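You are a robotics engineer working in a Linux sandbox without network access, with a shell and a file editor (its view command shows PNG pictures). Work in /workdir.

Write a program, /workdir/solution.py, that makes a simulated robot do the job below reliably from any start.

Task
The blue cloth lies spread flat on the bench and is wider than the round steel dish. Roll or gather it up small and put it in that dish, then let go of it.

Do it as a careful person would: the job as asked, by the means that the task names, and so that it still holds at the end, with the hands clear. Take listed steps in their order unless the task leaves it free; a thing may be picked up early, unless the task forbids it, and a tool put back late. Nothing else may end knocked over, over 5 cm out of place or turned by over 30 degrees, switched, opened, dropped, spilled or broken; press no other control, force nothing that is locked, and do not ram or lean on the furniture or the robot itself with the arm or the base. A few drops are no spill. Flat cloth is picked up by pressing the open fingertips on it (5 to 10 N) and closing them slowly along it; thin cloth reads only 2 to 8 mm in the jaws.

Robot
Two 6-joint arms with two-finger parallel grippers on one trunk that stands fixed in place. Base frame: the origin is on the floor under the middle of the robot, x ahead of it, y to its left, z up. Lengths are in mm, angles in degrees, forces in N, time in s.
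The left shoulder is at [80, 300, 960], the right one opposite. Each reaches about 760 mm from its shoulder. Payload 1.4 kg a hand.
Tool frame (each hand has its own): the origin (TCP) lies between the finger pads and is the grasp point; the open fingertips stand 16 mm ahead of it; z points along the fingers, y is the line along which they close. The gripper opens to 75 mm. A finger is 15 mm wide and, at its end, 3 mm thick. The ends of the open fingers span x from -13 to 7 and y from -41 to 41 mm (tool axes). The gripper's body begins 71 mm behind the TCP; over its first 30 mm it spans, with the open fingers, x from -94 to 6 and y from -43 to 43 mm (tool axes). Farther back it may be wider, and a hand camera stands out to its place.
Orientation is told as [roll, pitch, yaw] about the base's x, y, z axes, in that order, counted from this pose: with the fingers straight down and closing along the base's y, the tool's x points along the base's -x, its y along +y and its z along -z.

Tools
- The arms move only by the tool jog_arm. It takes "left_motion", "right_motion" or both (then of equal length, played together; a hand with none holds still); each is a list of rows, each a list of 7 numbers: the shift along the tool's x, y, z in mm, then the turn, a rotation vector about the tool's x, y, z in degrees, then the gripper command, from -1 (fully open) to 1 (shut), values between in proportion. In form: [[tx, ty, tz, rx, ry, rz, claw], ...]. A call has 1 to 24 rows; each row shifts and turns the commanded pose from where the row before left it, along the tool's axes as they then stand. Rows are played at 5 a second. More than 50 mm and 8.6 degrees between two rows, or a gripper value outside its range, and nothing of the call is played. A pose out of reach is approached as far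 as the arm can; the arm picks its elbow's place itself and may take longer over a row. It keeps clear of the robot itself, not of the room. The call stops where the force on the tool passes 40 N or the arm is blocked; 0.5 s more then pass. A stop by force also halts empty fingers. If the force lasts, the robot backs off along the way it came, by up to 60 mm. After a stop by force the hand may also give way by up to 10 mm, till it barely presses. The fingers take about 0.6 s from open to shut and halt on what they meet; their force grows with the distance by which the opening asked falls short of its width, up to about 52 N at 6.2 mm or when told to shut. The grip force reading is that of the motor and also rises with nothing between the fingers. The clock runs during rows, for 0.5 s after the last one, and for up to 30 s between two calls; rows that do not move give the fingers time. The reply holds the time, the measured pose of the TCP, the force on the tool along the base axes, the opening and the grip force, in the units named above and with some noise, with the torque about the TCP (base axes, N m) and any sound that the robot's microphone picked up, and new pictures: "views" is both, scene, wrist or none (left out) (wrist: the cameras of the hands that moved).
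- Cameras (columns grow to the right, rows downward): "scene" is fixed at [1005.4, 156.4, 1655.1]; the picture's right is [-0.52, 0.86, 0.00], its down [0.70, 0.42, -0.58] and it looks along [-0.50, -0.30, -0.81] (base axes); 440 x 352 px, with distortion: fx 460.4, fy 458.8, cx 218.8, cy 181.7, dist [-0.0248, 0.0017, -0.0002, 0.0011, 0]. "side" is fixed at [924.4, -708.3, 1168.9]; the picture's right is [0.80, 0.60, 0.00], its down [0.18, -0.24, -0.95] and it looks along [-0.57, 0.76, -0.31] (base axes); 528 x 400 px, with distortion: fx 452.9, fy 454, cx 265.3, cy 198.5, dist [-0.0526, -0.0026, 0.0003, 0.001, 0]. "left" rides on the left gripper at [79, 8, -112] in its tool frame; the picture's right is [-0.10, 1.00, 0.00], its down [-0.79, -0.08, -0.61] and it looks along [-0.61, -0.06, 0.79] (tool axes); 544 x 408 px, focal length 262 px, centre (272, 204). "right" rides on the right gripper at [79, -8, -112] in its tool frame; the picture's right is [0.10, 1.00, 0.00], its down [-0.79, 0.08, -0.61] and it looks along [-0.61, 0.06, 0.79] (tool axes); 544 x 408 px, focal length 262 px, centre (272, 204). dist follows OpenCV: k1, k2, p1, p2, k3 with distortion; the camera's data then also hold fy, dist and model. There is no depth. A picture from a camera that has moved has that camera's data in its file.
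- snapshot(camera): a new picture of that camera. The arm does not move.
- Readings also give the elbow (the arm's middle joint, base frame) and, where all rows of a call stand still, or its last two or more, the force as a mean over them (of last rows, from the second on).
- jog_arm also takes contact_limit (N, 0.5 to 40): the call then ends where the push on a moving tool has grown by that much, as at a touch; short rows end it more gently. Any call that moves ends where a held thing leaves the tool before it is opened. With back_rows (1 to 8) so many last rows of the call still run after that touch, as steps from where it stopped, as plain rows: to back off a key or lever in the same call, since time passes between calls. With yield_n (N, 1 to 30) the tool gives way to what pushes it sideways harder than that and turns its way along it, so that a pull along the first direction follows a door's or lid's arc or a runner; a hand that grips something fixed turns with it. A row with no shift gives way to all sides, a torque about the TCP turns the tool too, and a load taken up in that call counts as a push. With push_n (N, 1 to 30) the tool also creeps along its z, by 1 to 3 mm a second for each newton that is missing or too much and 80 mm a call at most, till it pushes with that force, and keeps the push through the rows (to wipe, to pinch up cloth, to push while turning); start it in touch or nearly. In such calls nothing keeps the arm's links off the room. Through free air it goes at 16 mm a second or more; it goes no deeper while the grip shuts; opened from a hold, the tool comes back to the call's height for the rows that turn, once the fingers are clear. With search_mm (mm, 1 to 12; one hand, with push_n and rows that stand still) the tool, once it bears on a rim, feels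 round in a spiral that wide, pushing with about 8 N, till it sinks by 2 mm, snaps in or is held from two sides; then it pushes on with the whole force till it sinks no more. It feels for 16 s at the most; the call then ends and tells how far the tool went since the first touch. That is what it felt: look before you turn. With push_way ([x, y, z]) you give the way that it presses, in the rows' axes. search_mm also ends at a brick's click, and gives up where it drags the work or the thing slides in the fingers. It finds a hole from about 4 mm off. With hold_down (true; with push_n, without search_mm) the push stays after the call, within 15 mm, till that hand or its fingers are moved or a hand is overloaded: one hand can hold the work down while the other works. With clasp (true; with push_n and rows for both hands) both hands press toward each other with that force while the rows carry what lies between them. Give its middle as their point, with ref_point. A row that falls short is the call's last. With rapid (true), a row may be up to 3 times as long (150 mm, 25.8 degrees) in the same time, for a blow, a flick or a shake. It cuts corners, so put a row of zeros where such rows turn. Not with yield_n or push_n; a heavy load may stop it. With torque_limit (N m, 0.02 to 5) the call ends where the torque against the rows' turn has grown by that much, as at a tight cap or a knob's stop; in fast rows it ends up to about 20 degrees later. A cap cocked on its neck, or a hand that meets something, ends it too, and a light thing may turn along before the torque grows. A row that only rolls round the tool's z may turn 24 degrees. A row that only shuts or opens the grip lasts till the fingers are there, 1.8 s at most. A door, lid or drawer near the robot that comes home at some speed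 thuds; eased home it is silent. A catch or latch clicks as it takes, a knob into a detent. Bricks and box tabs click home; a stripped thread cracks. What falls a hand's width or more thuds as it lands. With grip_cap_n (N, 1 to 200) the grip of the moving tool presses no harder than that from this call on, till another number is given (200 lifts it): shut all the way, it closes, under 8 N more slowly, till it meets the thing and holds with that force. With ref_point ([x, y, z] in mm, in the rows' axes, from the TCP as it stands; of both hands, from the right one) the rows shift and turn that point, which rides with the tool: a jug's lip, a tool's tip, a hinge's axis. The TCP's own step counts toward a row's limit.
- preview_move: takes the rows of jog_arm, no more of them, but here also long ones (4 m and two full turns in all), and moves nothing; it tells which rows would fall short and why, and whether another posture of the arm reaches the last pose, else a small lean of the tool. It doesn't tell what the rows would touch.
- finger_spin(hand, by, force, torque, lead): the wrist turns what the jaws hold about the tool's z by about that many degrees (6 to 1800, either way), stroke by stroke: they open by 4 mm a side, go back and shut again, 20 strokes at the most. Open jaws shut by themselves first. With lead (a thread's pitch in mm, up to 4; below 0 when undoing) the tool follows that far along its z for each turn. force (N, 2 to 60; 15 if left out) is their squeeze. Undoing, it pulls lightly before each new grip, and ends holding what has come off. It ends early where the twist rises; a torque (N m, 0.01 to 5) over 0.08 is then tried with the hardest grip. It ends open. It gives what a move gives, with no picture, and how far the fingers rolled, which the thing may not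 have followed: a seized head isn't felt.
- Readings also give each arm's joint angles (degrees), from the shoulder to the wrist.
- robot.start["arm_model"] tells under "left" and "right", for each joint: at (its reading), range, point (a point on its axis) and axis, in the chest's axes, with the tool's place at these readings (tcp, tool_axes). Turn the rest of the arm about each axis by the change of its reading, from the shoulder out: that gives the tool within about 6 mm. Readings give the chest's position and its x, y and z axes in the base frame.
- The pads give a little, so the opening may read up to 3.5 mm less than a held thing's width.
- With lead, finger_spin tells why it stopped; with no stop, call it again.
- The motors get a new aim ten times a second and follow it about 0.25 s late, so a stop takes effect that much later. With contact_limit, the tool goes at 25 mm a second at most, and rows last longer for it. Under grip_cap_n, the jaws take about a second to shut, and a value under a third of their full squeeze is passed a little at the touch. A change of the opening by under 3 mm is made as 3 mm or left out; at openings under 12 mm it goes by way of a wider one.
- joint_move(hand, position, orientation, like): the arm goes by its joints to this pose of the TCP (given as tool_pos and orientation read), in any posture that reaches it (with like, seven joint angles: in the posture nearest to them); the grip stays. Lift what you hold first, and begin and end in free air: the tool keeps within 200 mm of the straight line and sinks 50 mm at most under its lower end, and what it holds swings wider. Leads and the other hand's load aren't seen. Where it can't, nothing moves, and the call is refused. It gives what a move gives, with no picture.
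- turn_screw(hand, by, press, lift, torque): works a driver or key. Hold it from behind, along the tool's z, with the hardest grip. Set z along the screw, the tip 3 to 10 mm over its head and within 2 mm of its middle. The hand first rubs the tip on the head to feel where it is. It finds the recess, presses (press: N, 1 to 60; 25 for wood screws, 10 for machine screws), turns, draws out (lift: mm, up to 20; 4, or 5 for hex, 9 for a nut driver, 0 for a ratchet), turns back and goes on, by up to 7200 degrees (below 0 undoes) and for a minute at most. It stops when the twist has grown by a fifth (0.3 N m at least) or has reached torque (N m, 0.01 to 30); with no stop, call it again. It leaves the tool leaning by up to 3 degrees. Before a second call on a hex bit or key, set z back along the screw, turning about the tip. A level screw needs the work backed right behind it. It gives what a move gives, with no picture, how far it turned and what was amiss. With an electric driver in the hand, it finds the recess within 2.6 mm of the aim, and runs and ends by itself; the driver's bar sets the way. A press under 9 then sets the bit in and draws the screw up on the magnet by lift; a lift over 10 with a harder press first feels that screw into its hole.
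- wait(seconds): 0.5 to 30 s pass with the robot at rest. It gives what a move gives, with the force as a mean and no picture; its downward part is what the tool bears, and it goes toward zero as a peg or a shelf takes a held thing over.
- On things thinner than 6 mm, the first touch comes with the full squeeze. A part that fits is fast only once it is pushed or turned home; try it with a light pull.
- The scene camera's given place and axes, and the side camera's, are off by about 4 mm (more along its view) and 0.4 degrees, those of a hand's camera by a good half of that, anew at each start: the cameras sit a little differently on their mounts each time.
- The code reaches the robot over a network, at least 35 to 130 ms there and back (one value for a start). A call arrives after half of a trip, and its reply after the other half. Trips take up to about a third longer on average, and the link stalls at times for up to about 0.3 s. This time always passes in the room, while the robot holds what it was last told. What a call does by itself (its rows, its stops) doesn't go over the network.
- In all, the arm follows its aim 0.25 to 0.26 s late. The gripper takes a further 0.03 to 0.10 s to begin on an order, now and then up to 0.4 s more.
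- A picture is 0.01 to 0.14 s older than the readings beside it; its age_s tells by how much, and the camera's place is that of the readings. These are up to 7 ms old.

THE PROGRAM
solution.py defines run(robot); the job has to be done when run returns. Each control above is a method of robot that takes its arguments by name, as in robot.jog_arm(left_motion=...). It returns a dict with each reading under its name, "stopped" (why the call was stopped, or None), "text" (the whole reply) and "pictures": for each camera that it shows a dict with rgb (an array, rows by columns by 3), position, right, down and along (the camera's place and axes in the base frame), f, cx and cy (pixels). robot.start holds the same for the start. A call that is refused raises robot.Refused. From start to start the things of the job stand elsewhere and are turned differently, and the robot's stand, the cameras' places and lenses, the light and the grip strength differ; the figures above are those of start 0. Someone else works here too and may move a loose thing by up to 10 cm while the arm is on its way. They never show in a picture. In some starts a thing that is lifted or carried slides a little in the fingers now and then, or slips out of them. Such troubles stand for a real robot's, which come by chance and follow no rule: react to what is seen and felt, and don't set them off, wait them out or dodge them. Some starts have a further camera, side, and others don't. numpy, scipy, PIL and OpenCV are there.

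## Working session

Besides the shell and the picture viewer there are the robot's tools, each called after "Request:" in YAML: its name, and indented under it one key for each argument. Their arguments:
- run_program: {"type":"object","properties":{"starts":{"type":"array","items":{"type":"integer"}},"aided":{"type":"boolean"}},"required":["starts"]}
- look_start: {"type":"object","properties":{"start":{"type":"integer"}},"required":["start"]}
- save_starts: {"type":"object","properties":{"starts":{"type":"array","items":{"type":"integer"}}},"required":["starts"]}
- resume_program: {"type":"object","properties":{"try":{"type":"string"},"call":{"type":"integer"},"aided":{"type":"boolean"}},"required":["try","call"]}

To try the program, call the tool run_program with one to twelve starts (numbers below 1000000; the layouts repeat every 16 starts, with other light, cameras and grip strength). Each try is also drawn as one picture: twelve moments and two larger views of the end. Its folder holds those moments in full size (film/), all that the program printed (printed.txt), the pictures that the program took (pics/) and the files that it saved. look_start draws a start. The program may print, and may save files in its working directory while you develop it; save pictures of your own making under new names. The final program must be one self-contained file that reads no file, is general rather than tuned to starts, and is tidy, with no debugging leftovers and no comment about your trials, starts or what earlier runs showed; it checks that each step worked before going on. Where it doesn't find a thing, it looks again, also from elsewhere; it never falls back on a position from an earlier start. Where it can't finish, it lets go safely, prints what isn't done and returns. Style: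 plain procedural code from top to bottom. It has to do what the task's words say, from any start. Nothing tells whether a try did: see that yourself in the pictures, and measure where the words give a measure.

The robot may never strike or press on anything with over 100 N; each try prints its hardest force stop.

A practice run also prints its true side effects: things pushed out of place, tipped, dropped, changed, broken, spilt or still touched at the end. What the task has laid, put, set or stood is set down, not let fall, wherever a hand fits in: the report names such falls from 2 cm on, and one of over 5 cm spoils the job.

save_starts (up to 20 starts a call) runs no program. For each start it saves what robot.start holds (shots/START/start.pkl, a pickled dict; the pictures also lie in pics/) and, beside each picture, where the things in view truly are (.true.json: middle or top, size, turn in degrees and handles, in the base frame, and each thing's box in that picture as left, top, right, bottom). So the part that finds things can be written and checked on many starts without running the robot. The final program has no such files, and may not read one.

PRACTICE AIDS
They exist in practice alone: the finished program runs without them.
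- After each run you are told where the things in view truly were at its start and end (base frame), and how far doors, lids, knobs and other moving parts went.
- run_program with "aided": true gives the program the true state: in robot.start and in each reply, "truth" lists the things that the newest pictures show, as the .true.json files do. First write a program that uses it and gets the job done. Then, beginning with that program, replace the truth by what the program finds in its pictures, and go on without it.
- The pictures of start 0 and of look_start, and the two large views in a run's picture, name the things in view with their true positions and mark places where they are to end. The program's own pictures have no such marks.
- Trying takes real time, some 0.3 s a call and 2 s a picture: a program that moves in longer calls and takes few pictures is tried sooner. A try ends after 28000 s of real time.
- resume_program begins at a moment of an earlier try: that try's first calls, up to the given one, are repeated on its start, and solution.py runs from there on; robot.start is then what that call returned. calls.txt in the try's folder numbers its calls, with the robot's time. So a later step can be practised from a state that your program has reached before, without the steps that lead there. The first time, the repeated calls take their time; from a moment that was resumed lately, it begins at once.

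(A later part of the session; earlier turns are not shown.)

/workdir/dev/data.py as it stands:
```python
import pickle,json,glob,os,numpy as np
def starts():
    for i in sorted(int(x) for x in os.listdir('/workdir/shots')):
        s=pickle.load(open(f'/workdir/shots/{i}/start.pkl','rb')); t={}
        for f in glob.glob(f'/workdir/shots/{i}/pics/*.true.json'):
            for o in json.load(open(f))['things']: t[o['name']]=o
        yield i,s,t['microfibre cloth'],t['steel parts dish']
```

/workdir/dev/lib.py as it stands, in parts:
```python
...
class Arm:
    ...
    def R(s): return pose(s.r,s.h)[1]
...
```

View /workdir/m.png

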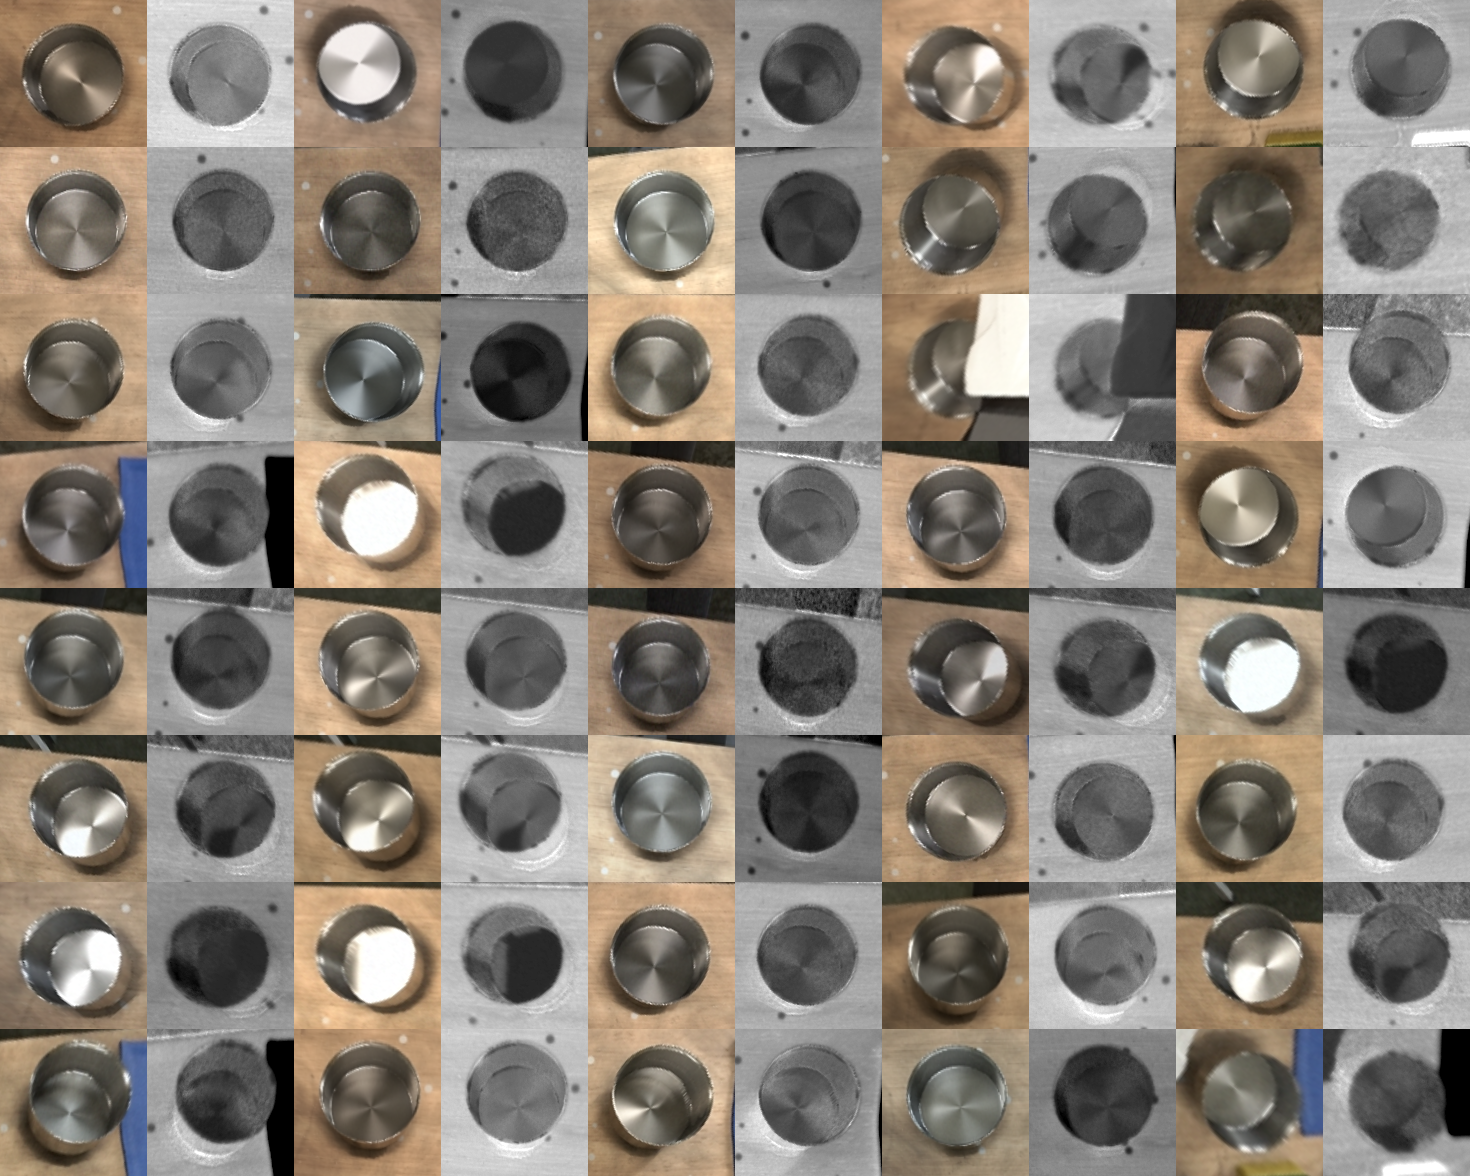

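```bash
cd /workdir; cat > dev/a_head.py <<'EOF'
"""Gather the blue cloth and put it in the steel dish.

The cloth is pinched at its middle and lifted so that it hangs in folds. It is lowered into
the dish along a narrowing spiral, which winds it into a small roll, and is let go there.
Lengths are in mm and angles in degrees, in the robot's base frame.
"""
import cv2
import numpy as np
from scipy.spatial.transform import Rotation

# The bench and the things of the job.
BENCH_Z = 800.0
RIM_Z = BENCH_Z + 42
RIM_RADIUS = 73.0
CLOTH_SIDE = 235.0

# The robot.
HANDS = ("left", "right")
OTHER = {"left": "right", "right": "left"}
ARM_AXIS = {"left": np.array([60.0, 300.0]), "right": np.array([60.0, -300.0])}
SHOULDER_OUT, SHOULDER_Z = 20.0, 960.0
UPPER_ARM, FOREARM = 264.0, 252.0
WRIST_IN_TOOL = np.array([-43.5, 0.0, -240.5])
CAMERA_IN_TOOL = np.array([79.0, 0.0, -112.0])
FINGERS_DOWN = np.diag([-1.0, 1.0, -1.0])
FULL_GAP = 75.0

# The part of the bench that is mapped from the pictures, as a grid seen from above.
CELL = 2.0
GRID = np.stack(np.meshgrid(np.arange(330, 1000, CELL), np.arange(-480, 680, CELL), indexing="ij"), -1)


class Trouble(Exception):
    """The job cannot be carried on."""


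EOF
cat > dev/b_see.py <<'EOF'
# ---------------------------------------------------------------- geometry

def unit(degrees):
    return np.array([np.cos(np.radians(degrees)), np.sin(np.radians(degrees))])


def length(vectors):
    return np.linalg.norm(vectors, axis=-1)


def at_height(xy, z):
    xy = np.asarray(xy, float)
    return np.concatenate([xy, np.full(xy.shape[:-1] + (1,), float(z))], -1)


def tool_pose(reading, hand):
    """Measured position and axes (as columns) of a hand's tool."""
    turn = Rotation.from_euler("xyz", reading[hand + "_orientation"], degrees=True)
    return np.array(reading[hand + "_tool_pos"], float), turn.as_matrix() @ FINGERS_DOWN


def project(view, points):
    """Pixels (column, row) at which a camera sees these points."""
    rays = np.asarray(points, float) - view["position"]
    depth = np.maximum(rays @ view["along"], 5.0)
    x, y = rays @ view["right"] / depth, rays @ view["down"] / depth
    k1, k2, p1, p2, _ = view.get("dist", np.zeros(5))
    r2 = np.minimum(x * x + y * y, 1.5)
    scale = 1 + k1 * r2 + k2 * r2 * r2 + np.clip(2 * p1 * y + 2 * p2 * x, -0.02, 0.02)
    return np.stack([view["f"] * (x * scale + p2 * r2) + view["cx"],
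                     view.get("fy", view["f"]) * (y * scale + p1 * r2) + view["cy"]], -1)


# ---------------------------------------------------------------- seeing

def box_corners(xs, ys, zs):
    return np.array([[x, y, z] for x in xs for y in ys for z in zs], float)


def rod_points(a, b, radius):
    ball = box_corners((-1, 0, 1), (-1, 0, 1), (-1, 0, 1))
    ball *= radius / np.maximum(length(ball), 1)[:, None]
    return np.vstack([a + ball, b + ball])


def arm_parts(hand, position, axes, elbow, gap):
    """Point sets whose hulls enclose an arm: first the three of the gripper, then the rest."""
    parts = []
    for side in (-1, 1):
        tip = box_corners((-13, 7), (side * gap / 2, side * (gap / 2 + 4)), (16,))
        root = box_corners((-94, 6), (side * gap / 2, side * (gap / 2 + 24)), (-71,))
        parts.append(np.vstack([tip, root]))
    parts.append(box_corners((-94, 6), (-46, 46), (-105, -71)))
    parts.append(rod_points(WRIST_IN_TOOL + [0, 0, 120], WRIST_IN_TOOL, 42))
    parts.append(rod_points(WRIST_IN_TOOL + [-40, 0, 70], WRIST_IN_TOOL, 52))
    parts.append(rod_points(CAMERA_IN_TOOL * [0, 0, 1], CAMERA_IN_TOOL, 20))
    parts = [position + part @ axes.T for part in parts]
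    parts.append(rod_points(position + axes @ WRIST_IN_TOOL, elbow + [0, 0, 50], 50))
    parts.append(rod_points(elbow, at_height(ARM_AXIS[hand], SHOULDER_Z), 55))
    return parts


def silhouette(view, parts):
    """Mask of the pixels that these parts cover."""
    mask = np.zeros(view["rgb"].shape[:2], np.uint8)
    for part in parts:
        if np.max((part - view["position"]) @ view["along"]) > 20:
            hull = cv2.convexHull(np.clip(project(view, part), -9000, 9000).astype(np.int32))
            cv2.fillConvexPoly(mask, hull, 1)
    return cv2.dilate(mask, np.ones((5, 5), np.uint8)) > 0


def make_view(name, picture, reading):
    """A picture with its colour classes and with a mask of what the robot leaves clear."""
    view = dict(picture, name=name)
    rgb = cv2.GaussianBlur(picture["rgb"].astype(np.float32), (0, 0), 0.7)
    red, green, blue = np.moveaxis(rgb, -1, 0)
    total = red + green + blue + 25
    view["warmth"] = (red - blue) / total
    view["light"] = np.log(total)
    is_blue = (view["warmth"] < -0.09) & (blue - green > 0.45 * (blue - red)) & (blue - red > 17)
    view["blue"] = cv2.morphologyEx(is_blue.astype(np.uint8), cv2.MORPH_OPEN, np.ones((3, 3))) > 0
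    view["wood"] = (view["warmth"] > 0.04) & (view["warmth"] < 0.3) & (red > green) & (total > 170)
    parts = []
    for hand in HANDS:
        arm = arm_parts(hand, *tool_pose(reading, hand), np.array(reading[hand + "_elbow"]),
                        reading[hand + "_finger_gap"])
        parts += arm[:3] if hand == name else arm
    view["clear"] = ~silhouette(view, parts)
    if name in HANDS:
        view["clear"][int(view["cy"] + 0.55 * view["f"]):] = False
    return view


def from_above(view, z, *layers):
    """Layers of a picture, laid on the grid as though all that they show were at height z."""
    pixels = project(view, at_height(GRID, z)).astype(np.float32)
    return [cv2.remap(np.float32(layer), pixels, None, cv2.INTER_LINEAR) for layer in layers]


def shifted(layer, offset):
    """The layer's value at this offset from each cell."""
    dx, dy = offset / CELL
    return cv2.warpAffine(layer, np.float32([[1, 0, -dy], [0, 1, -dx]]), layer.shape[::-1])


def best_cell(score):
    index = np.unravel_index(np.argmax(score), score.shape)
    return GRID[index].copy(), float(score[index])


def rim_score(view):
    """For each cell, the share of a circle round it that looks like the rim of a grey dish."""
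    warmth, light, clear = from_above(view, RIM_Z, view["warmth"], view["light"],
                                      view["clear"] & ~view["blue"])
    clear = cv2.erode(np.float32(clear > 0.99), np.ones((5, 5)))
    warm_x, warm_y = np.gradient(cv2.GaussianBlur(warmth, (0, 0), 1.3))
    light_x, light_y = np.gradient(cv2.GaussianBlur(light, (0, 0), 1.0))
    angles = np.arange(0, 360, 7.5)
    votes, seen = np.zeros_like(clear), np.zeros_like(clear)
    for angle in angles:
        c, s = np.float32(unit(angle))
        warmer = warm_x * c + warm_y * s - 1.5 * np.abs(warm_x * s - warm_y * c)
        edge = np.abs(light_x * c + light_y * s) - 2 * np.abs(light_x * s - light_y * c)
        vote = 0.7 * np.clip(warmer / 0.007, 0, 1) + 0.3 * np.clip(edge / 0.04, 0, 1)
        votes += shifted(vote * clear, RIM_RADIUS * unit(angle))
        seen += shifted(clear, RIM_RADIUS * unit(angle))
    return cv2.GaussianBlur(votes / np.maximum(seen, 0.55 * len(angles)), (0, 0), 0.8)


EOF
cat > dev/t2.py <<'EOF'
from data import *
import time
exec(open('a_head.py').read()+open('b_see.py').read())
ims=[];R={}
for i,s,c,d in starts():
    out=[]
    for n in ('scene','side','left','right'):
        t=time.time()
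        v=make_view(n,s['pictures'][n],s); sc=rim_score(v); t=time.time()-t
        D=np.array(d['centre'][:2]); near=length(GRID-D)<(40 if n in('scene','side') else 110)
        p,a=best_cell(sc*near); p2,b=best_cell(sc*~near)
        R.setdefault(n,[]).append((i,*(p-D),a,b,*p2))
        if i in (1,8,13):
            im=v['rgb'].copy(); im[~v['clear']]=im[~v['clear']]//2+np.uint8([100,0,0]); im[v['blue']]=[0,255,255]
            ims.append(cv2.resize(im,(400,300)))
print('time',t)
np.set_printoptions(precision=2,suppress=True,linewidth=200)
for n,r in R.items():
    r=np.array(r); e=np.hypot(r[:,1],r[:,2])
    print(n,'err pct',np.percentile(e,[50,90,100]),'true score',np.percentile(r[:,3],[0,5,25,50]),'false',np.percentile(r[:,4],[50,90,100]))
    if n in('scene','side'): print(r[np.argsort(r[:,3]-r[:,4])[:5]])
cv2.imwrite('/workdir/m.png',np.vstack([np.hstack(ims[i:i+4]) for i in range(0,12,4)])[...,::-1])
EOF
cd dev; python3 t2.py
```

```text
time 0.15465879440307617
scene err pct [ 5.24 11.58 15.26] true score [0.53 0.64 0.77 0.83] false [0.42 0.54 0.66]
[[  13.      4.     -2.      0.53    0.66  892.    -58.  ]
 [  17.    -13.     -1.      0.63    0.51  828.   -184.  ]
 [ 177.     -9.     -7.      0.78    0.63  830.   -190.  ]
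 [ 206.     -4.      3.      0.72    0.54  912.   -122.  ]
 [ 212.     -2.      3.      0.74    0.54  882.    -34.  ]]
side err pct [ 7.21 15.08 26.57] true score [0.3  0.47 0.55 0.65] false [0.44 0.52 0.66]
[[  14.      6.     -5.      0.59    0.66  922.   -124.  ]
 [ 230.    -13.     -8.      0.3     0.34  390.     -6.  ]
 [ 223.    -15.      0.      0.46    0.45  874.      6.  ]
 [ 205.     -6.     -4.      0.56    0.52  858.    -14.  ]
 [   8.     -7.      3.      0.47    0.43  816.   -210.  ]]
left err pct [ 34.45  69.84 102.22] true score [0.09 0.15 0.4  0.55] false [0.37 0.52 0.57]
right err pct [ 41.45 107.61 109.86] true score [0.09 0.1  0.36 0.52] false [0.37 0.46 0.66]
```

View /workdir/m.png

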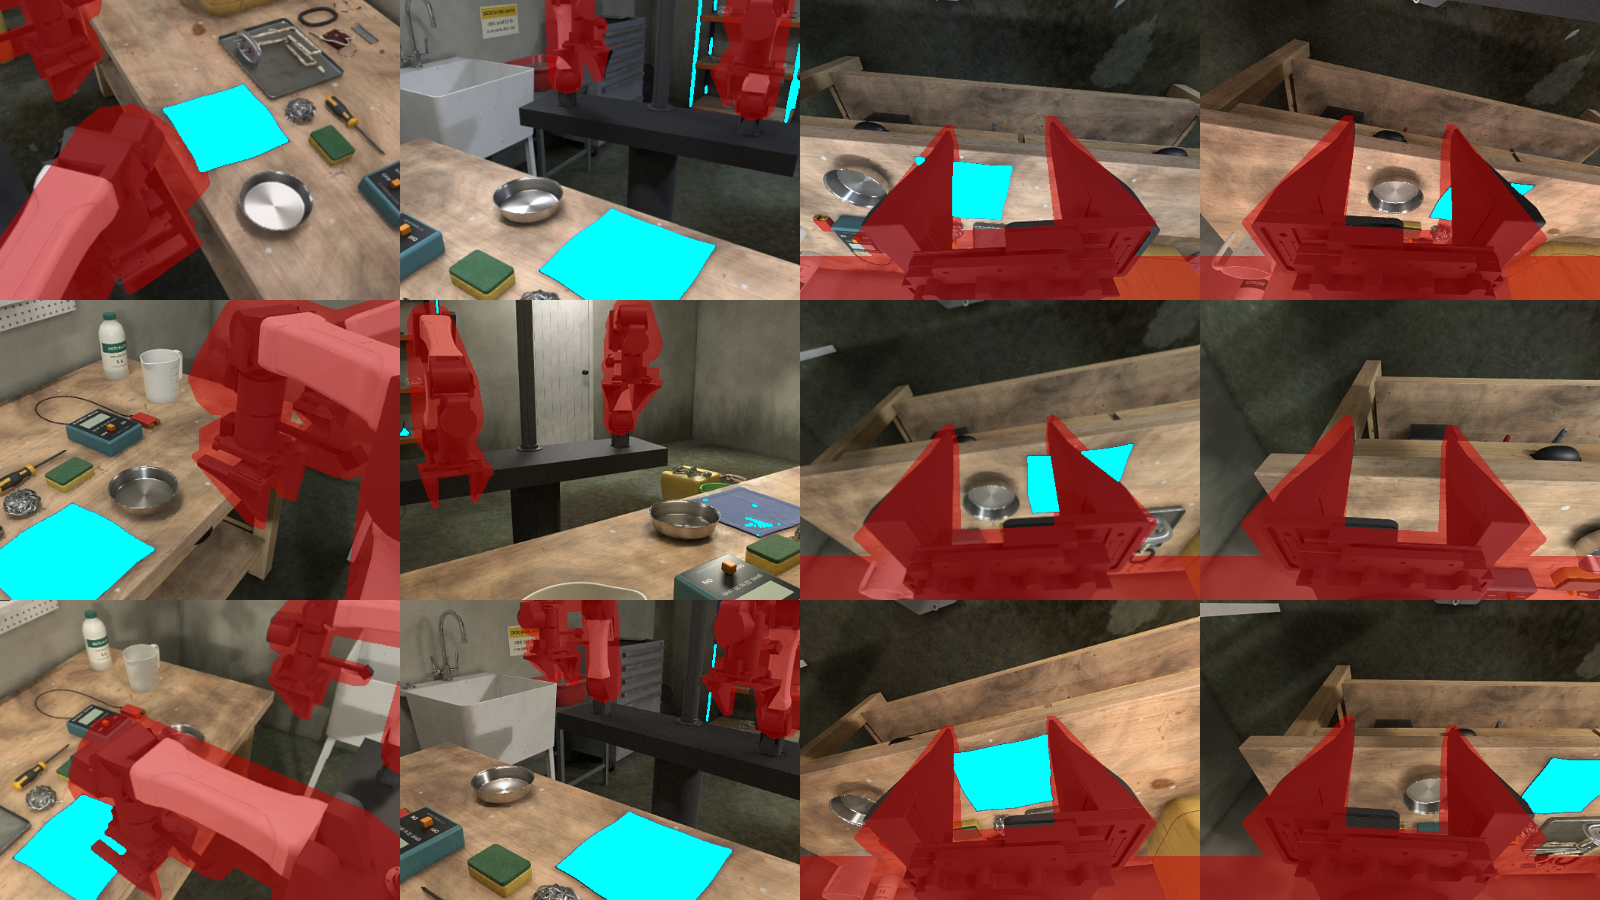

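```bash
cd /workdir/dev; cat > t3.py <<'EOF'
from data import *
exec(open('a_head.py').read()+open('b_see.py').read())
R=[]
for i,s,c,d in starts():
    for n in ('scene','side'):
        v=make_view(n,s['pictures'][n],s); rgb=cv2.GaussianBlur(v['rgb'].astype(np.float32),(0,0),.7)
        r,g,b=np.moveaxis(rgb,-1,0); tot=r+g+b+25
        w,gr,cl,wood=from_above(v,803,v['warmth'],(g-(r+b)/2)/tot,v['clear'],v['wood'])
        C=(length(GRID-c['centre'][:2])<95)&(cl>.99)
        W=(wood>.99)&(cl>.99)
        w2,g2,t2,cl2,rg=from_above(v,842,v['warmth'],(g-(r+b)/2)/tot,tot,v['clear'],(g-r)/tot)
        D=(length(GRID-d['centre'][:2])<60)&(cl2>.99)
        if C.sum()>100 and D.sum()>100: R.append((i,n=='side',np.median(w[W]),np.median(w[C]),np.percentile(w[C],97),np.percentile(w2[D],2),np.median(w2[D]),np.percentile(rg[D],97),np.median(gr[C]),np.median(t2[D])/np.median(t2[W])))
R=np.array(R); np.set_printoptions(precision=3,suppress=True,linewidth=200)
print('wood, cloth med, cloth 97, dish 2, dish med, dish g-r 97, cloth green, dish/wood light')
for k in (0,1): print(np.percentile(R[R[:,1]==k][:,2:],[0,5,50,95,100],axis=0))
print(np.percentile(R[:,4]-R[:,2],[50,95,100]),np.percentile(R[:,5]-R[:,2],[0,5,50]))
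s=pickle.load(open('../shots/4/start.pkl','rb'));im=s['pictures']['scene']['rgb'];print(im[150,145],im[120,125],im[140,115],im[128,150])
EOF
python3 t3.py
```

```text
wood, cloth med, cloth 97, dish 2, dish med, dish g-r 97, cloth green, dish/wood light
[[ 0.078 -0.335 -0.323 -0.024 -0.006 -0.032 -0.065  0.546]
 [ 0.087 -0.319 -0.311 -0.014  0.001 -0.017 -0.057  0.56 ]
 [ 0.126 -0.27  -0.253  0.008  0.042 -0.004 -0.047  0.738]
 [ 0.152 -0.2   -0.179  0.034  0.068  0.013 -0.038  1.429]
 [ 0.171 -0.187 -0.167  0.068  0.09   0.018 -0.034  1.751]]
[[ 0.083 -0.258 -0.237 -0.03   0.002 -0.029 -0.053  0.538]
 [ 0.091 -0.238 -0.216 -0.023  0.012 -0.018 -0.045  0.599]
 [ 0.123 -0.154 -0.135  0.     0.045 -0.    -0.034  0.769]
 [ 0.147 -0.083  0.03   0.031  0.079  0.014 -0.022  0.986]
 [ 0.156 -0.07   0.203  0.058  0.092  0.016 -0.017  1.239]]
[-0.32  -0.148  0.059] [-0.156 -0.141 -0.117]
[50 69 67] [158 166 146] [70 82 77] [41 43 41]
```

```bash
cd /workdir; ls; ls dev; cat dev/a_head.py; cat dev/b_see.py
```

```text
dev
m.png
m_left.png
m_right.png
m_scene.png
m_side.png
pics
runs
shots
solution.py
start0
a_head.py
b_see.py
data.py
e1.py
e2.py
e3.py
e4.py
kin.py
lib.py
lib2.py
mont.py
multi.py
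quiet.py
t1.py
t2.py
t3.py
"""Gather the blue cloth and put it in the steel dish.

The cloth is pinched at its middle and lifted so that it hangs in folds. It is lowered into
the dish along a narrowing spiral, which winds it into a small roll, and is let go there.
Lengths are in mm and angles in degrees, in the robot's base frame.
"""
import cv2
import numpy as np
from scipy.spatial.transform import Rotation

# The bench and the things of the job.
BENCH_Z = 800.0
RIM_Z = BENCH_Z + 42
RIM_RADIUS = 73.0
CLOTH_SIDE = 235.0

# The robot.
HANDS = ("left", "right")
OTHER = {"left": "right", "right": "left"}
ARM_AXIS = {"left": np.array([60.0, 300.0]), "right": np.array([60.0, -300.0])}
SHOULDER_OUT, SHOULDER_Z = 20.0, 960.0
UPPER_ARM, FOREARM = 264.0, 252.0
WRIST_IN_TOOL = np.array([-43.5, 0.0, -240.5])
CAMERA_IN_TOOL = np.array([79.0, 0.0, -112.0])
FINGERS_DOWN = np.diag([-1.0, 1.0, -1.0])
FULL_GAP = 75.0

# The part of the bench that is mapped from the pictures, as a grid seen from above.
CELL = 2.0
GRID = np.stack(np.meshgrid(np.arange(330, 1000, CELL), np.arange(-480, 680, CELL), indexing="ij"), -1)


class Trouble(Exception):
    """The job cannot be carried on."""


# ---------------------------------------------------------------- geometry

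def unit(degrees):
    return np.array([np.cos(np.radians(degrees)), np.sin(np.radians(degrees))])


def length(vectors):
    return np.linalg.norm(vectors, axis=-1)


def at_height(xy, z):
    xy = np.asarray(xy, float)
    return np.concatenate([xy, np.full(xy.shape[:-1] + (1,), float(z))], -1)


def tool_pose(reading, hand):
    """Measured position and axes (as columns) of a hand's tool."""
    turn = Rotation.from_euler("xyz", reading[hand + "_orientation"], degrees=True)
    return np.array(reading[hand + "_tool_pos"], float), turn.as_matrix() @ FINGERS_DOWN


def project(view, points):
    """Pixels (column, row) at which a camera sees these points."""
    rays = np.asarray(points, float) - view["position"]
    depth = np.maximum(rays @ view["along"], 5.0)
    x, y = rays @ view["right"] / depth, rays @ view["down"] / depth
    k1, k2, p1, p2, _ = view.get("dist", np.zeros(5))
    r2 = np.minimum(x * x + y * y, 1.5)
    scale = 1 + k1 * r2 + k2 * r2 * r2 + np.clip(2 * p1 * y + 2 * p2 * x, -0.02, 0.02)
    return np.stack([view["f"] * (x * scale + p2 * r2) + view["cx"],
                     view.get("fy", view["f"]) * (y * scale + p1 * r2) + view["cy"]], -1)


# ---------------------------------------------------------------- seeing

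def box_corners(xs, ys, zs):
    return np.array([[x, y, z] for x in xs for y in ys for z in zs], float)


def rod_points(a, b, radius):
    ball = box_corners((-1, 0, 1), (-1, 0, 1), (-1, 0, 1))
    ball *= radius / np.maximum(length(ball), 1)[:, None]
    return np.vstack([a + ball, b + ball])


def arm_parts(hand, position, axes, elbow, gap):
    """Point sets whose hulls enclose an arm: first the three of the gripper, then the rest."""
    parts = []
    for side in (-1, 1):
        tip = box_corners((-13, 7), (side * gap / 2, side * (gap / 2 + 4)), (16,))
        root = box_corners((-94, 6), (side * gap / 2, side * (gap / 2 + 24)), (-71,))
        parts.append(np.vstack([tip, root]))
    parts.append(box_corners((-94, 6), (-46, 46), (-105, -71)))
    parts.append(rod_points(WRIST_IN_TOOL + [0, 0, 120], WRIST_IN_TOOL, 42))
    parts.append(rod_points(WRIST_IN_TOOL + [-40, 0, 70], WRIST_IN_TOOL, 52))
    parts.append(rod_points(CAMERA_IN_TOOL * [0, 0, 1], CAMERA_IN_TOOL, 20))
    parts = [position + part @ axes.T for part in parts]
    parts.append(rod_points(position + axes @ WRIST_IN_TOOL, elbow + [0, 0, 50], 50))
    parts.append(rod_points(elbow, at_height(ARM_AXIS[hand], SHOULDER_Z), 55))
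    return parts


def silhouette(view, parts):
    """Mask of the pixels that these parts cover."""
    mask = np.zeros(view["rgb"].shape[:2], np.uint8)
    for part in parts:
        if np.max((part - view["position"]) @ view["along"]) > 20:
            hull = cv2.convexHull(np.clip(project(view, part), -9000, 9000).astype(np.int32))
            cv2.fillConvexPoly(mask, hull, 1)
    return cv2.dilate(mask, np.ones((5, 5), np.uint8)) > 0


def make_view(name, picture, reading):
    """A picture with its colour classes and with a mask of what the robot leaves clear."""
    view = dict(picture, name=name)
    rgb = cv2.GaussianBlur(picture["rgb"].astype(np.float32), (0, 0), 0.7)
    red, green, blue = np.moveaxis(rgb, -1, 0)
    total = red + green + blue + 25
    view["warmth"] = (red - blue) / total
    view["light"] = np.log(total)
    is_blue = (view["warmth"] < -0.09) & (blue - green > 0.45 * (blue - red)) & (blue - red > 17)
    view["blue"] = cv2.morphologyEx(is_blue.astype(np.uint8), cv2.MORPH_OPEN, np.ones((3, 3))) > 0
    view["wood"] = (view["warmth"] > 0.04) & (view["warmth"] < 0.3) & (red > green) & (total > 170)
    parts = []
    for hand in HANDS:
        arm = arm_parts(hand, *tool_pose(reading, hand), np.array(reading[hand + "_elbow"]),
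                        reading[hand + "_finger_gap"])
        parts += arm[:3] if hand == name else arm
    view["clear"] = ~silhouette(view, parts)
    if name in HANDS:
        view["clear"][int(view["cy"] + 0.55 * view["f"]):] = False
    return view


def from_above(view, z, *layers):
    """Layers of a picture, laid on the grid as though all that they show were at height z."""
    pixels = project(view, at_height(GRID, z)).astype(np.float32)
    return [cv2.remap(np.float32(layer), pixels, None, cv2.INTER_LINEAR) for layer in layers]


def shifted(layer, offset):
    """The layer's value at this offset from each cell."""
    dx, dy = offset / CELL
    return cv2.warpAffine(layer, np.float32([[1, 0, -dy], [0, 1, -dx]]), layer.shape[::-1])


def best_cell(score):
    index = np.unravel_index(np.argmax(score), score.shape)
    return GRID[index].copy(), float(score[index])


def rim_score(view):
    """For each cell, the share of a circle round it that looks like the rim of a grey dish."""
    warmth, light, clear = from_above(view, RIM_Z, view["warmth"], view["light"],
                                      view["clear"] & ~view["blue"])
    clear = cv2.erode(np.float32(clear > 0.99), np.ones((5, 5)))
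    warm_x, warm_y = np.gradient(cv2.GaussianBlur(warmth, (0, 0), 1.3))
    light_x, light_y = np.gradient(cv2.GaussianBlur(light, (0, 0), 1.0))
    angles = np.arange(0, 360, 7.5)
    votes, seen = np.zeros_like(clear), np.zeros_like(clear)
    for angle in angles:
        c, s = np.float32(unit(angle))
        warmer = warm_x * c + warm_y * s - 1.5 * np.abs(warm_x * s - warm_y * c)
        edge = np.abs(light_x * c + light_y * s) - 2 * np.abs(light_x * s - light_y * c)
        vote = 0.7 * np.clip(warmer / 0.007, 0, 1) + 0.3 * np.clip(edge / 0.04, 0, 1)
        votes += shifted(vote * clear, RIM_RADIUS * unit(angle))
        seen += shifted(clear, RIM_RADIUS * unit(angle))
    return cv2.GaussianBlur(votes / np.maximum(seen, 0.55 * len(angles)), (0, 0), 0.8)
```

```bash
cd /workdir/dev; cat lib.py; cat lib2.py; cat e4.py; cat quiet.py; cat data.py; cat t2.py; cat mont.py; cat multi.py
```

```text
import numpy as np, cv2, pickle, time
from scipy.spatial.transform import Rotation as Rot
from scipy.optimize import least_squares
DOWN=np.diag([-1.,1,-1])
def ori(heading,tilt,spin=0):
    return (Rot.from_euler('z',heading,degrees=True)*Rot.from_euler('y',-tilt,degrees=True)).as_matrix()@DOWN@Rot.from_euler('z',spin,degrees=True).as_matrix()
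def pose(r,h):
    return np.array(r[h+'_tool_pos'],float), Rot.from_euler('xyz',r[h+'_orientation'],degrees=True).as_matrix()@DOWN
def eul(R): return Rot.from_matrix(R@DOWN).as_euler('xyz',degrees=True)
def truth(r,name):
    for t in r.get('truth',[]):
        if name in t['name']: return t
def rows_to(p0,R0,p1,R1,claw,step=30,turn=6,n=None):
    rv=Rot.from_matrix(R0.T@R1).as_rotvec()
    if n is None: n=max(1,int(np.ceil(np.linalg.norm(p1-p0)/step)),int(np.ceil(np.degrees(np.linalg.norm(rv))/turn)))
    rows=[];R=R0
    for i in range(n):
        rows.append([*(R.T@(p1-p0)/n),*np.degrees(rv/n),claw]); R=R@Rot.from_rotvec(rv/n).as_matrix()
    return [[float(x) for x in r] for r in rows]
def mintilt(r,z,margin=18):
    for t in range(0,90):
        a=np.radians(t)
        wr=r-240.5*np.sin(a)+43.5*np.cos(a)-20; wz=z+240.5*np.cos(a)+43.5*np.sin(a)-960
        d=np.hypot(wr,wz)
        if d>516-margin: continue
        el=np.arccos(np.clip((264**2+252.2**2-d*d)/(2*264*252.2),-1,1))
        up=np.arctan2(wz,wr)+np.arccos(np.clip((264**2+d*d-252.2**2)/(2*264*d),-1,1))
        fore=np.degrees(up-(np.pi-el))
        if fore-11.5+90-t<=85: return float(t)
    return 89.
class Arm:
    def __init__(s,robot,h,r=None):
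        s.robot=robot;s.h=h;s.r=r or robot.start;s.claw=-1.
        s.base=np.array([60,300 if h=='left' else -300.])
        s.cp,s.cR=pose(s.r,h)
    def heading(s,p): return np.degrees(np.arctan2(p[1]-s.base[1],p[0]-s.base[0]))
    def radial(s,p): return np.linalg.norm(np.array(p[:2])-s.base)
    def auto(s,p,extra=0,spin=0): return ori(s.heading(p),mintilt(s.radial(p),p[2])+extra,spin)
    def show(s,tag):
        r=s.r;h=s.h
        print(f"{tag:7s} t{r['clock']:.1f} cmd",np.round(s.cp).tolist(),np.round(eul(s.cR)).tolist(),'pos',r[h+'_tool_pos'],r[h+'_orientation'],'F',r.get(h+'_mean force',r[h+'_ft_force']),'gap',r[h+'_finger_gap'],'gf',r[h+'_grasp_force'],'q',r[h+'_joint angles'],r['stopped'] or '', 'OOR' if 'out of reach' in r['text'] else '')
    def jog(s,rows,tag='',**k):
        for i in range(0,len(rows),24):
            s.r=s.robot.jog_arm(**{s.h+'_motion':rows[i:i+24]},**k)
            for w in rows[i:i+24]:
                s.cp=s.cp+s.cR@w[:3]; s.cR=s.cR@Rot.from_rotvec(w[3:6],degrees=True).as_matrix(); s.claw=w[6]
            if s.r['stopped'] or 'out of reach' in s.r['text']: s.cp,s.cR=pose(s.r,s.h)
            if s.r['stopped']: break
        s.show(tag); return s.r
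    def path(s,pts,step=30,turn=6,tag='',hold=0,**k):
        rows=[];p0,R0=s.cp,s.cR
        for p,R in pts:
            p=np.array(p,float); R=R0 if R is None else R
            rows+=rows_to(p0,R0,p,R,s.claw,step,turn); p0,R0=p,R
        return s.jog(rows+[[0,0,0,0,0,0,s.claw]]*hold,tag,**k)
    def go(s,p,R=None,**k): return s.path([(p,R)],**k)
    def grip(s,to,n=1,hold=2,tag='grip',**k):
        return s.jog([[0,0,0,0,0,0,float(c)] for c in list(np.linspace(s.claw,to,n+1)[1:])+[to]*hold],tag,**k)
    @property
    def p(s): return pose(s.r,s.h)[0]
    @property
    def R(s): return pose(s.r,s.h)[1]
def snap(robot,cams=('scene','side'),d=None):
    for c in cams:
        try: r=robot.snapshot(camera=c)
        except robot.Refused as e: print(e); continue
    t=truth(r,'cloth'); dd=truth(r,'dish')
    if t and dd:
        d=np.array(dd['centre'])*[1,1,0]
        print('   CLOTH c',(np.array(t['centre'])-d).tolist(),'top',t['top_z'],'open',t['lies_open'],'r',[(int(np.hypot(*(np.array(k)-d)[:2])),int(k[2])) for k in t['corners']],'own',[(int(np.hypot(*(np.array(k)-d)[:2])),int(k[2])) for k in t['own_corners']],'dish',dd['centre'])
    else: print('   cloth',t)
    return r
CAMX={1:213.9,17:1052.6,33:1094.1,49:1130.2,65:155.6,81:1115.8,97:1126.9,113:1125.3,129:944.1,145:1049.5,161:1116.9,177:1122.9,193:1036.8}
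def which(robot):
    x=robot.start['pictures']['scene']['position'][0]
    return min(CAMX,key=lambda k:abs(CAMX[k]-x))
def V(*a): return np.array(np.r_[a],float)
def rep(A,tag=''):
    t=truth(A.r,'cloth'); dd=truth(A.r,'dish')
    if t and dd:
        d=np.array(dd['centre'])*[1,1,0]; c=np.array(t['centre'])
        k=np.array(t['corners'])
        print('   CLOTH',tag,'c',(c-d).tolist(),'top',t['top_z'],'open',t['lies_open'],'diag',int(np.linalg.norm((k[0]-k[2])[:2])),int(np.linalg.norm((k[1]-k[3])[:2])),'r',[(int(np.hypot(*(np.array(k)-d)[:2])),int(k[2])) for k in t['corners']],'own',[(int(np.hypot(*(np.array(k)-d)[:2])),int(k[2])) for k in t['own_corners']],'dish',dd['centre'])
    return t
def close(A,n=8):
    rows=[[0.05*(-1)**i,0,0,0,0,0,float(c)] for i,c in enumerate(np.linspace(A.claw,1,n+1)[1:])]
    A.jog(rows+[[0,0,0,0,0,0,1.]]*2,'close')
def opn(A,to=-1):
    A.jog([[0,0,0,0,0,0,float(to)]],'open')
def mv(A,pts,step=25,extra=0,tag='mv',**k):
    P=[]
    for q in pts:
        p=V(q[0],q[1],q[2]); sp=q[3] if len(q)>3 else 0
        P.append((p,A.auto(V(p[0],p[1],max(p[2],820)),extra,sp)))
    A.path(P,step=step,turn=8,tag=tag,**k); rep(A)
def pinch(A,xy,zc=778,z0=870,back=15,spin=0):
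    xy=np.array(xy[:2],float); u=(xy-A.base)/A.radial(xy); q=xy-back*u
    mv(A,[(*q,max(z0,min(A.cp[2],930)),spin),(*q,z0-20,spin)],step=40)
    mv(A,[(*q,zc,spin)],step=12,tag='press')
    close(A)
    return q
def leave(A,claw=0):
    opn(A,claw)
    A.go(A.cp-50*A.cR[:,2]+[0,0,70],step=20,tag='back'); rep(A,'END')
def pics(robot,c=('side',)):
    for k in c: robot.snapshot(camera=k)
def close2(A,mode):
    if mode==0:
        A.jog([[0,0,0,0,0,0,1.]],'close')
    if mode==1:
        A.jog([[1.5*(-1)**i,0,0,0,0,0,float(c)] for i,c in enumerate(np.linspace(A.claw,.4,9)[1:])]+[[0,0,0,0,0,0,1.]],'close')
    if mode==2:
        A.jog([[0,0,0,0,0,0,float(c)] for c in (-.6,-.2,.2,1)],'close')
    if mode==3:
        A.jog([[0,0,0,0,0,0,1.]],'close',grip_cap_n=15)
        A.jog([[0,0,0,0,0,0,1.]],'close',grip_cap_n=200)
    rep(A)
def pinch(A,xy,mode,zc=778,z0=870,back=15,spin=0):
    xy=np.array(xy[:2],float); u=(xy-A.base)/A.radial(xy); q=xy-back*u
    mv(A,[(*q,max(z0,min(A.cp[2],930)),spin),(*q,z0-20,spin)],step=40)
    mv(A,[(*q,zc,spin)],step=12,tag='press')
    close2(A,mode)
    return q
def stir(A,d,rho,turns,z0,z1,rho1=None,sgn=1,step=20):
    u=(d-A.base)/A.radial(d); v=V(-u[1],u[0]); T=turns*2*np.pi; rho1=rho if rho1 is None else rho1
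    mv(A,[(*(d+(rho+(rho1-rho)*a/T)*(np.cos(a)*u+sgn*np.sin(a)*v)),max(z1,z0-(z0-z1)*a/(.6*T))) for a in np.arange(0,T,.4)],step=step,tag='stir')
    mv(A,[(*d,z1),(*d,825)],step=step,tag='tamp')
def run(robot):
    s=robot.start; w=which(robot)
    t=truth(s,'cloth'); c=np.array(t['centre']); d=np.array(truth(s,'dish')['centre'])[:2]; K=np.array(t['own_corners'])
    A=Arm(robot,'left')
    if A.cp[2]<950: mv(A,[(*A.cp[:2],960)])
    P={17:(0,0,(35,2,890,850)),33:(1,0,(45,2,890,850)),49:(2,0,(45,3,900,865)),65:(3,0,(35,4,890,850)),81:(0,0,(45,2,870,835)),97:(1,0,(50,3,920,840,25)),
       113:(2,0,(30,3,880,835)),129:(3,0,(55,2,890,860,35)),145:(0,1,(35,2,890,850)),161:(1,1,(35,2,890,850)),177:(2,2,(35,2,890,850)),193:(3,2,(35,2,890,850))}[w]
    print('strategy',w,P)
    q=pinch(A,c,P[0]); mv(A,[(*q,850),(*q,1020)],tag='lift')
    if P[1]:
        h=q-[20,0]
        mv(A,[(*h,900)])
        if P[1]==2: stir(A,h,30,1.5,880,845)
        else: mv(A,[(*h,840)])
        pics(robot); opn(A); mv(A,[(*(q-[40,0]),920)]); pics(robot)
        q=pinch(A,rep(A)['centre'],P[0],790,z0=920,back=5); pics(robot); mv(A,[(*q,850),(*q,1020)],tag='lift')
    mv(A,[(*d,1020)]); pics(robot); mv(A,[(*d,max(900,P[2][2]))]); pics(robot)
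    stir(A,d,*P[2]); pics(robot)
    leave(A,-.4); pics(robot,('side','scene','left'))
_run=run
def run(robot):
    import io,contextlib
    b=io.StringIO()
    try:
        with contextlib.redirect_stdout(b): _run(robot)
    finally: open('log.txt','w').write(b.getvalue())
import pickle,json,glob,os,numpy as np
def starts():
    for i in sorted(int(x) for x in os.listdir('/workdir/shots')):
        s=pickle.load(open(f'/workdir/shots/{i}/start.pkl','rb')); t={}
        for f in glob.glob(f'/workdir/shots/{i}/pics/*.true.json'):
            for o in json.load(open(f))['things']: t[o['name']]=o
        yield i,s,t['microfibre cloth'],t['steel parts dish']
from data import *
import time
exec(open('a_head.py').read()+open('b_see.py').read())
ims=[];R={}
for i,s,c,d in starts():
    out=[]
    for n in ('scene','side','left','right'):
        t=time.time()
        v=make_view(n,s['pictures'][n],s); sc=rim_score(v); t=time.time()-t
        D=np.array(d['centre'][:2]); near=length(GRID-D)<(40 if n in('scene','side') else 110)
        p,a=best_cell(sc*near); p2,b=best_cell(sc*~near)
        R.setdefault(n,[]).append((i,*(p-D),a,b,*p2))
        if i in (1,8,13):
            im=v['rgb'].copy(); im[~v['clear']]=im[~v['clear']]//2+np.uint8([100,0,0]); im[v['blue']]=[0,255,255]
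            ims.append(cv2.resize(im,(400,300)))
print('time',t)
np.set_printoptions(precision=2,suppress=True,linewidth=200)
for n,r in R.items():
    r=np.array(r); e=np.hypot(r[:,1],r[:,2])
    print(n,'err pct',np.percentile(e,[50,90,100]),'true score',np.percentile(r[:,3],[0,5,25,50]),'false',np.percentile(r[:,4],[50,90,100]))
    if n in('scene','side'): print(r[np.argsort(r[:,3]-r[:,4])[:5]])
cv2.imwrite('/workdir/m.png',np.vstack([np.hstack(ims[i:i+4]) for i in range(0,12,4)])[...,::-1])
import sys,glob,cv2,numpy as np,os
def mont(files,out,cols=4,w=440):
    ims=[]
    for f in files:
        im=cv2.imread(f); im=cv2.resize(im,(w,int(w*0.76)),interpolation=cv2.INTER_AREA if w<im.shape[1] else cv2.INTER_CUBIC)
        cv2.putText(im,os.path.basename(f)[:-4],(3,14),0,.5,(0,255,255),1); ims.append(im)
    while len(ims)%cols: ims.append(np.zeros_like(ims[0]))
    cv2.imwrite(out,np.vstack([np.hstack(ims[i:i+cols]) for i in range(0,len(ims),cols)]))
if __name__=='__main__':
    d=sys.argv[1]; pat=sys.argv[2].split(',')
    fs=sorted(f for p in pat for f in glob.glob(f'{d}/pics/*{p}*.png'))
    cols=int(sys.argv[3]) if len(sys.argv)>3 else 4
    w=int(sys.argv[4]) if len(sys.argv)>4 else 440
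    if len(sys.argv)>5: fs=eval('fs['+sys.argv[5]+']')
    mont(fs,'/workdir/m.png',cols,w)
import sys,glob,cv2,numpy as np,os
n=int(sys.argv[1]); cam=sys.argv[2]; cols=int(sys.argv[3]); w=int(sys.argv[4])
ds=sorted(glob.glob('/workdir/runs/*'))[-n:]
import json
rows=[]
for d in ds:
    fs=sorted(glob.glob(f'{d}/pics/*_{cam}.png'))[1:][-(cols-1):]+sorted(glob.glob(f'{d}/pics/*_scene.png'))[-1:]
    ims=[]
    for f in fs:
        im=cv2.imread(f); h=cv2.cvtColor(im,cv2.COLOR_BGR2HSV)
        m=((h[...,0]>100)&(h[...,0]<125)&(h[...,1]>90)&(h[...,2]>60)).astype(np.uint8)
        k,l,st,ce=cv2.connectedComponentsWithStats(m)
        c=ce[1+np.argmax(st[1:,4])] if k>1 else np.array(im.shape[1::-1])/2
        S=170
        im=cv2.getRectSubPix(im,(S,S),(float(c[0]),float(c[1])))
        im=cv2.resize(im,(w,w),interpolation=cv2.INTER_CUBIC)
        cv2.putText(im,os.path.basename(d)+' '+os.path.basename(f)[:3],(3,14),0,.45,(0,255,255),1); ims.append(im)
    while len(ims)<cols: ims.insert(0,np.zeros((w,w,3),np.uint8))
    rows.append(np.hstack(ims))
cv2.imwrite('/workdir/m.png',np.vstack(rows))
```

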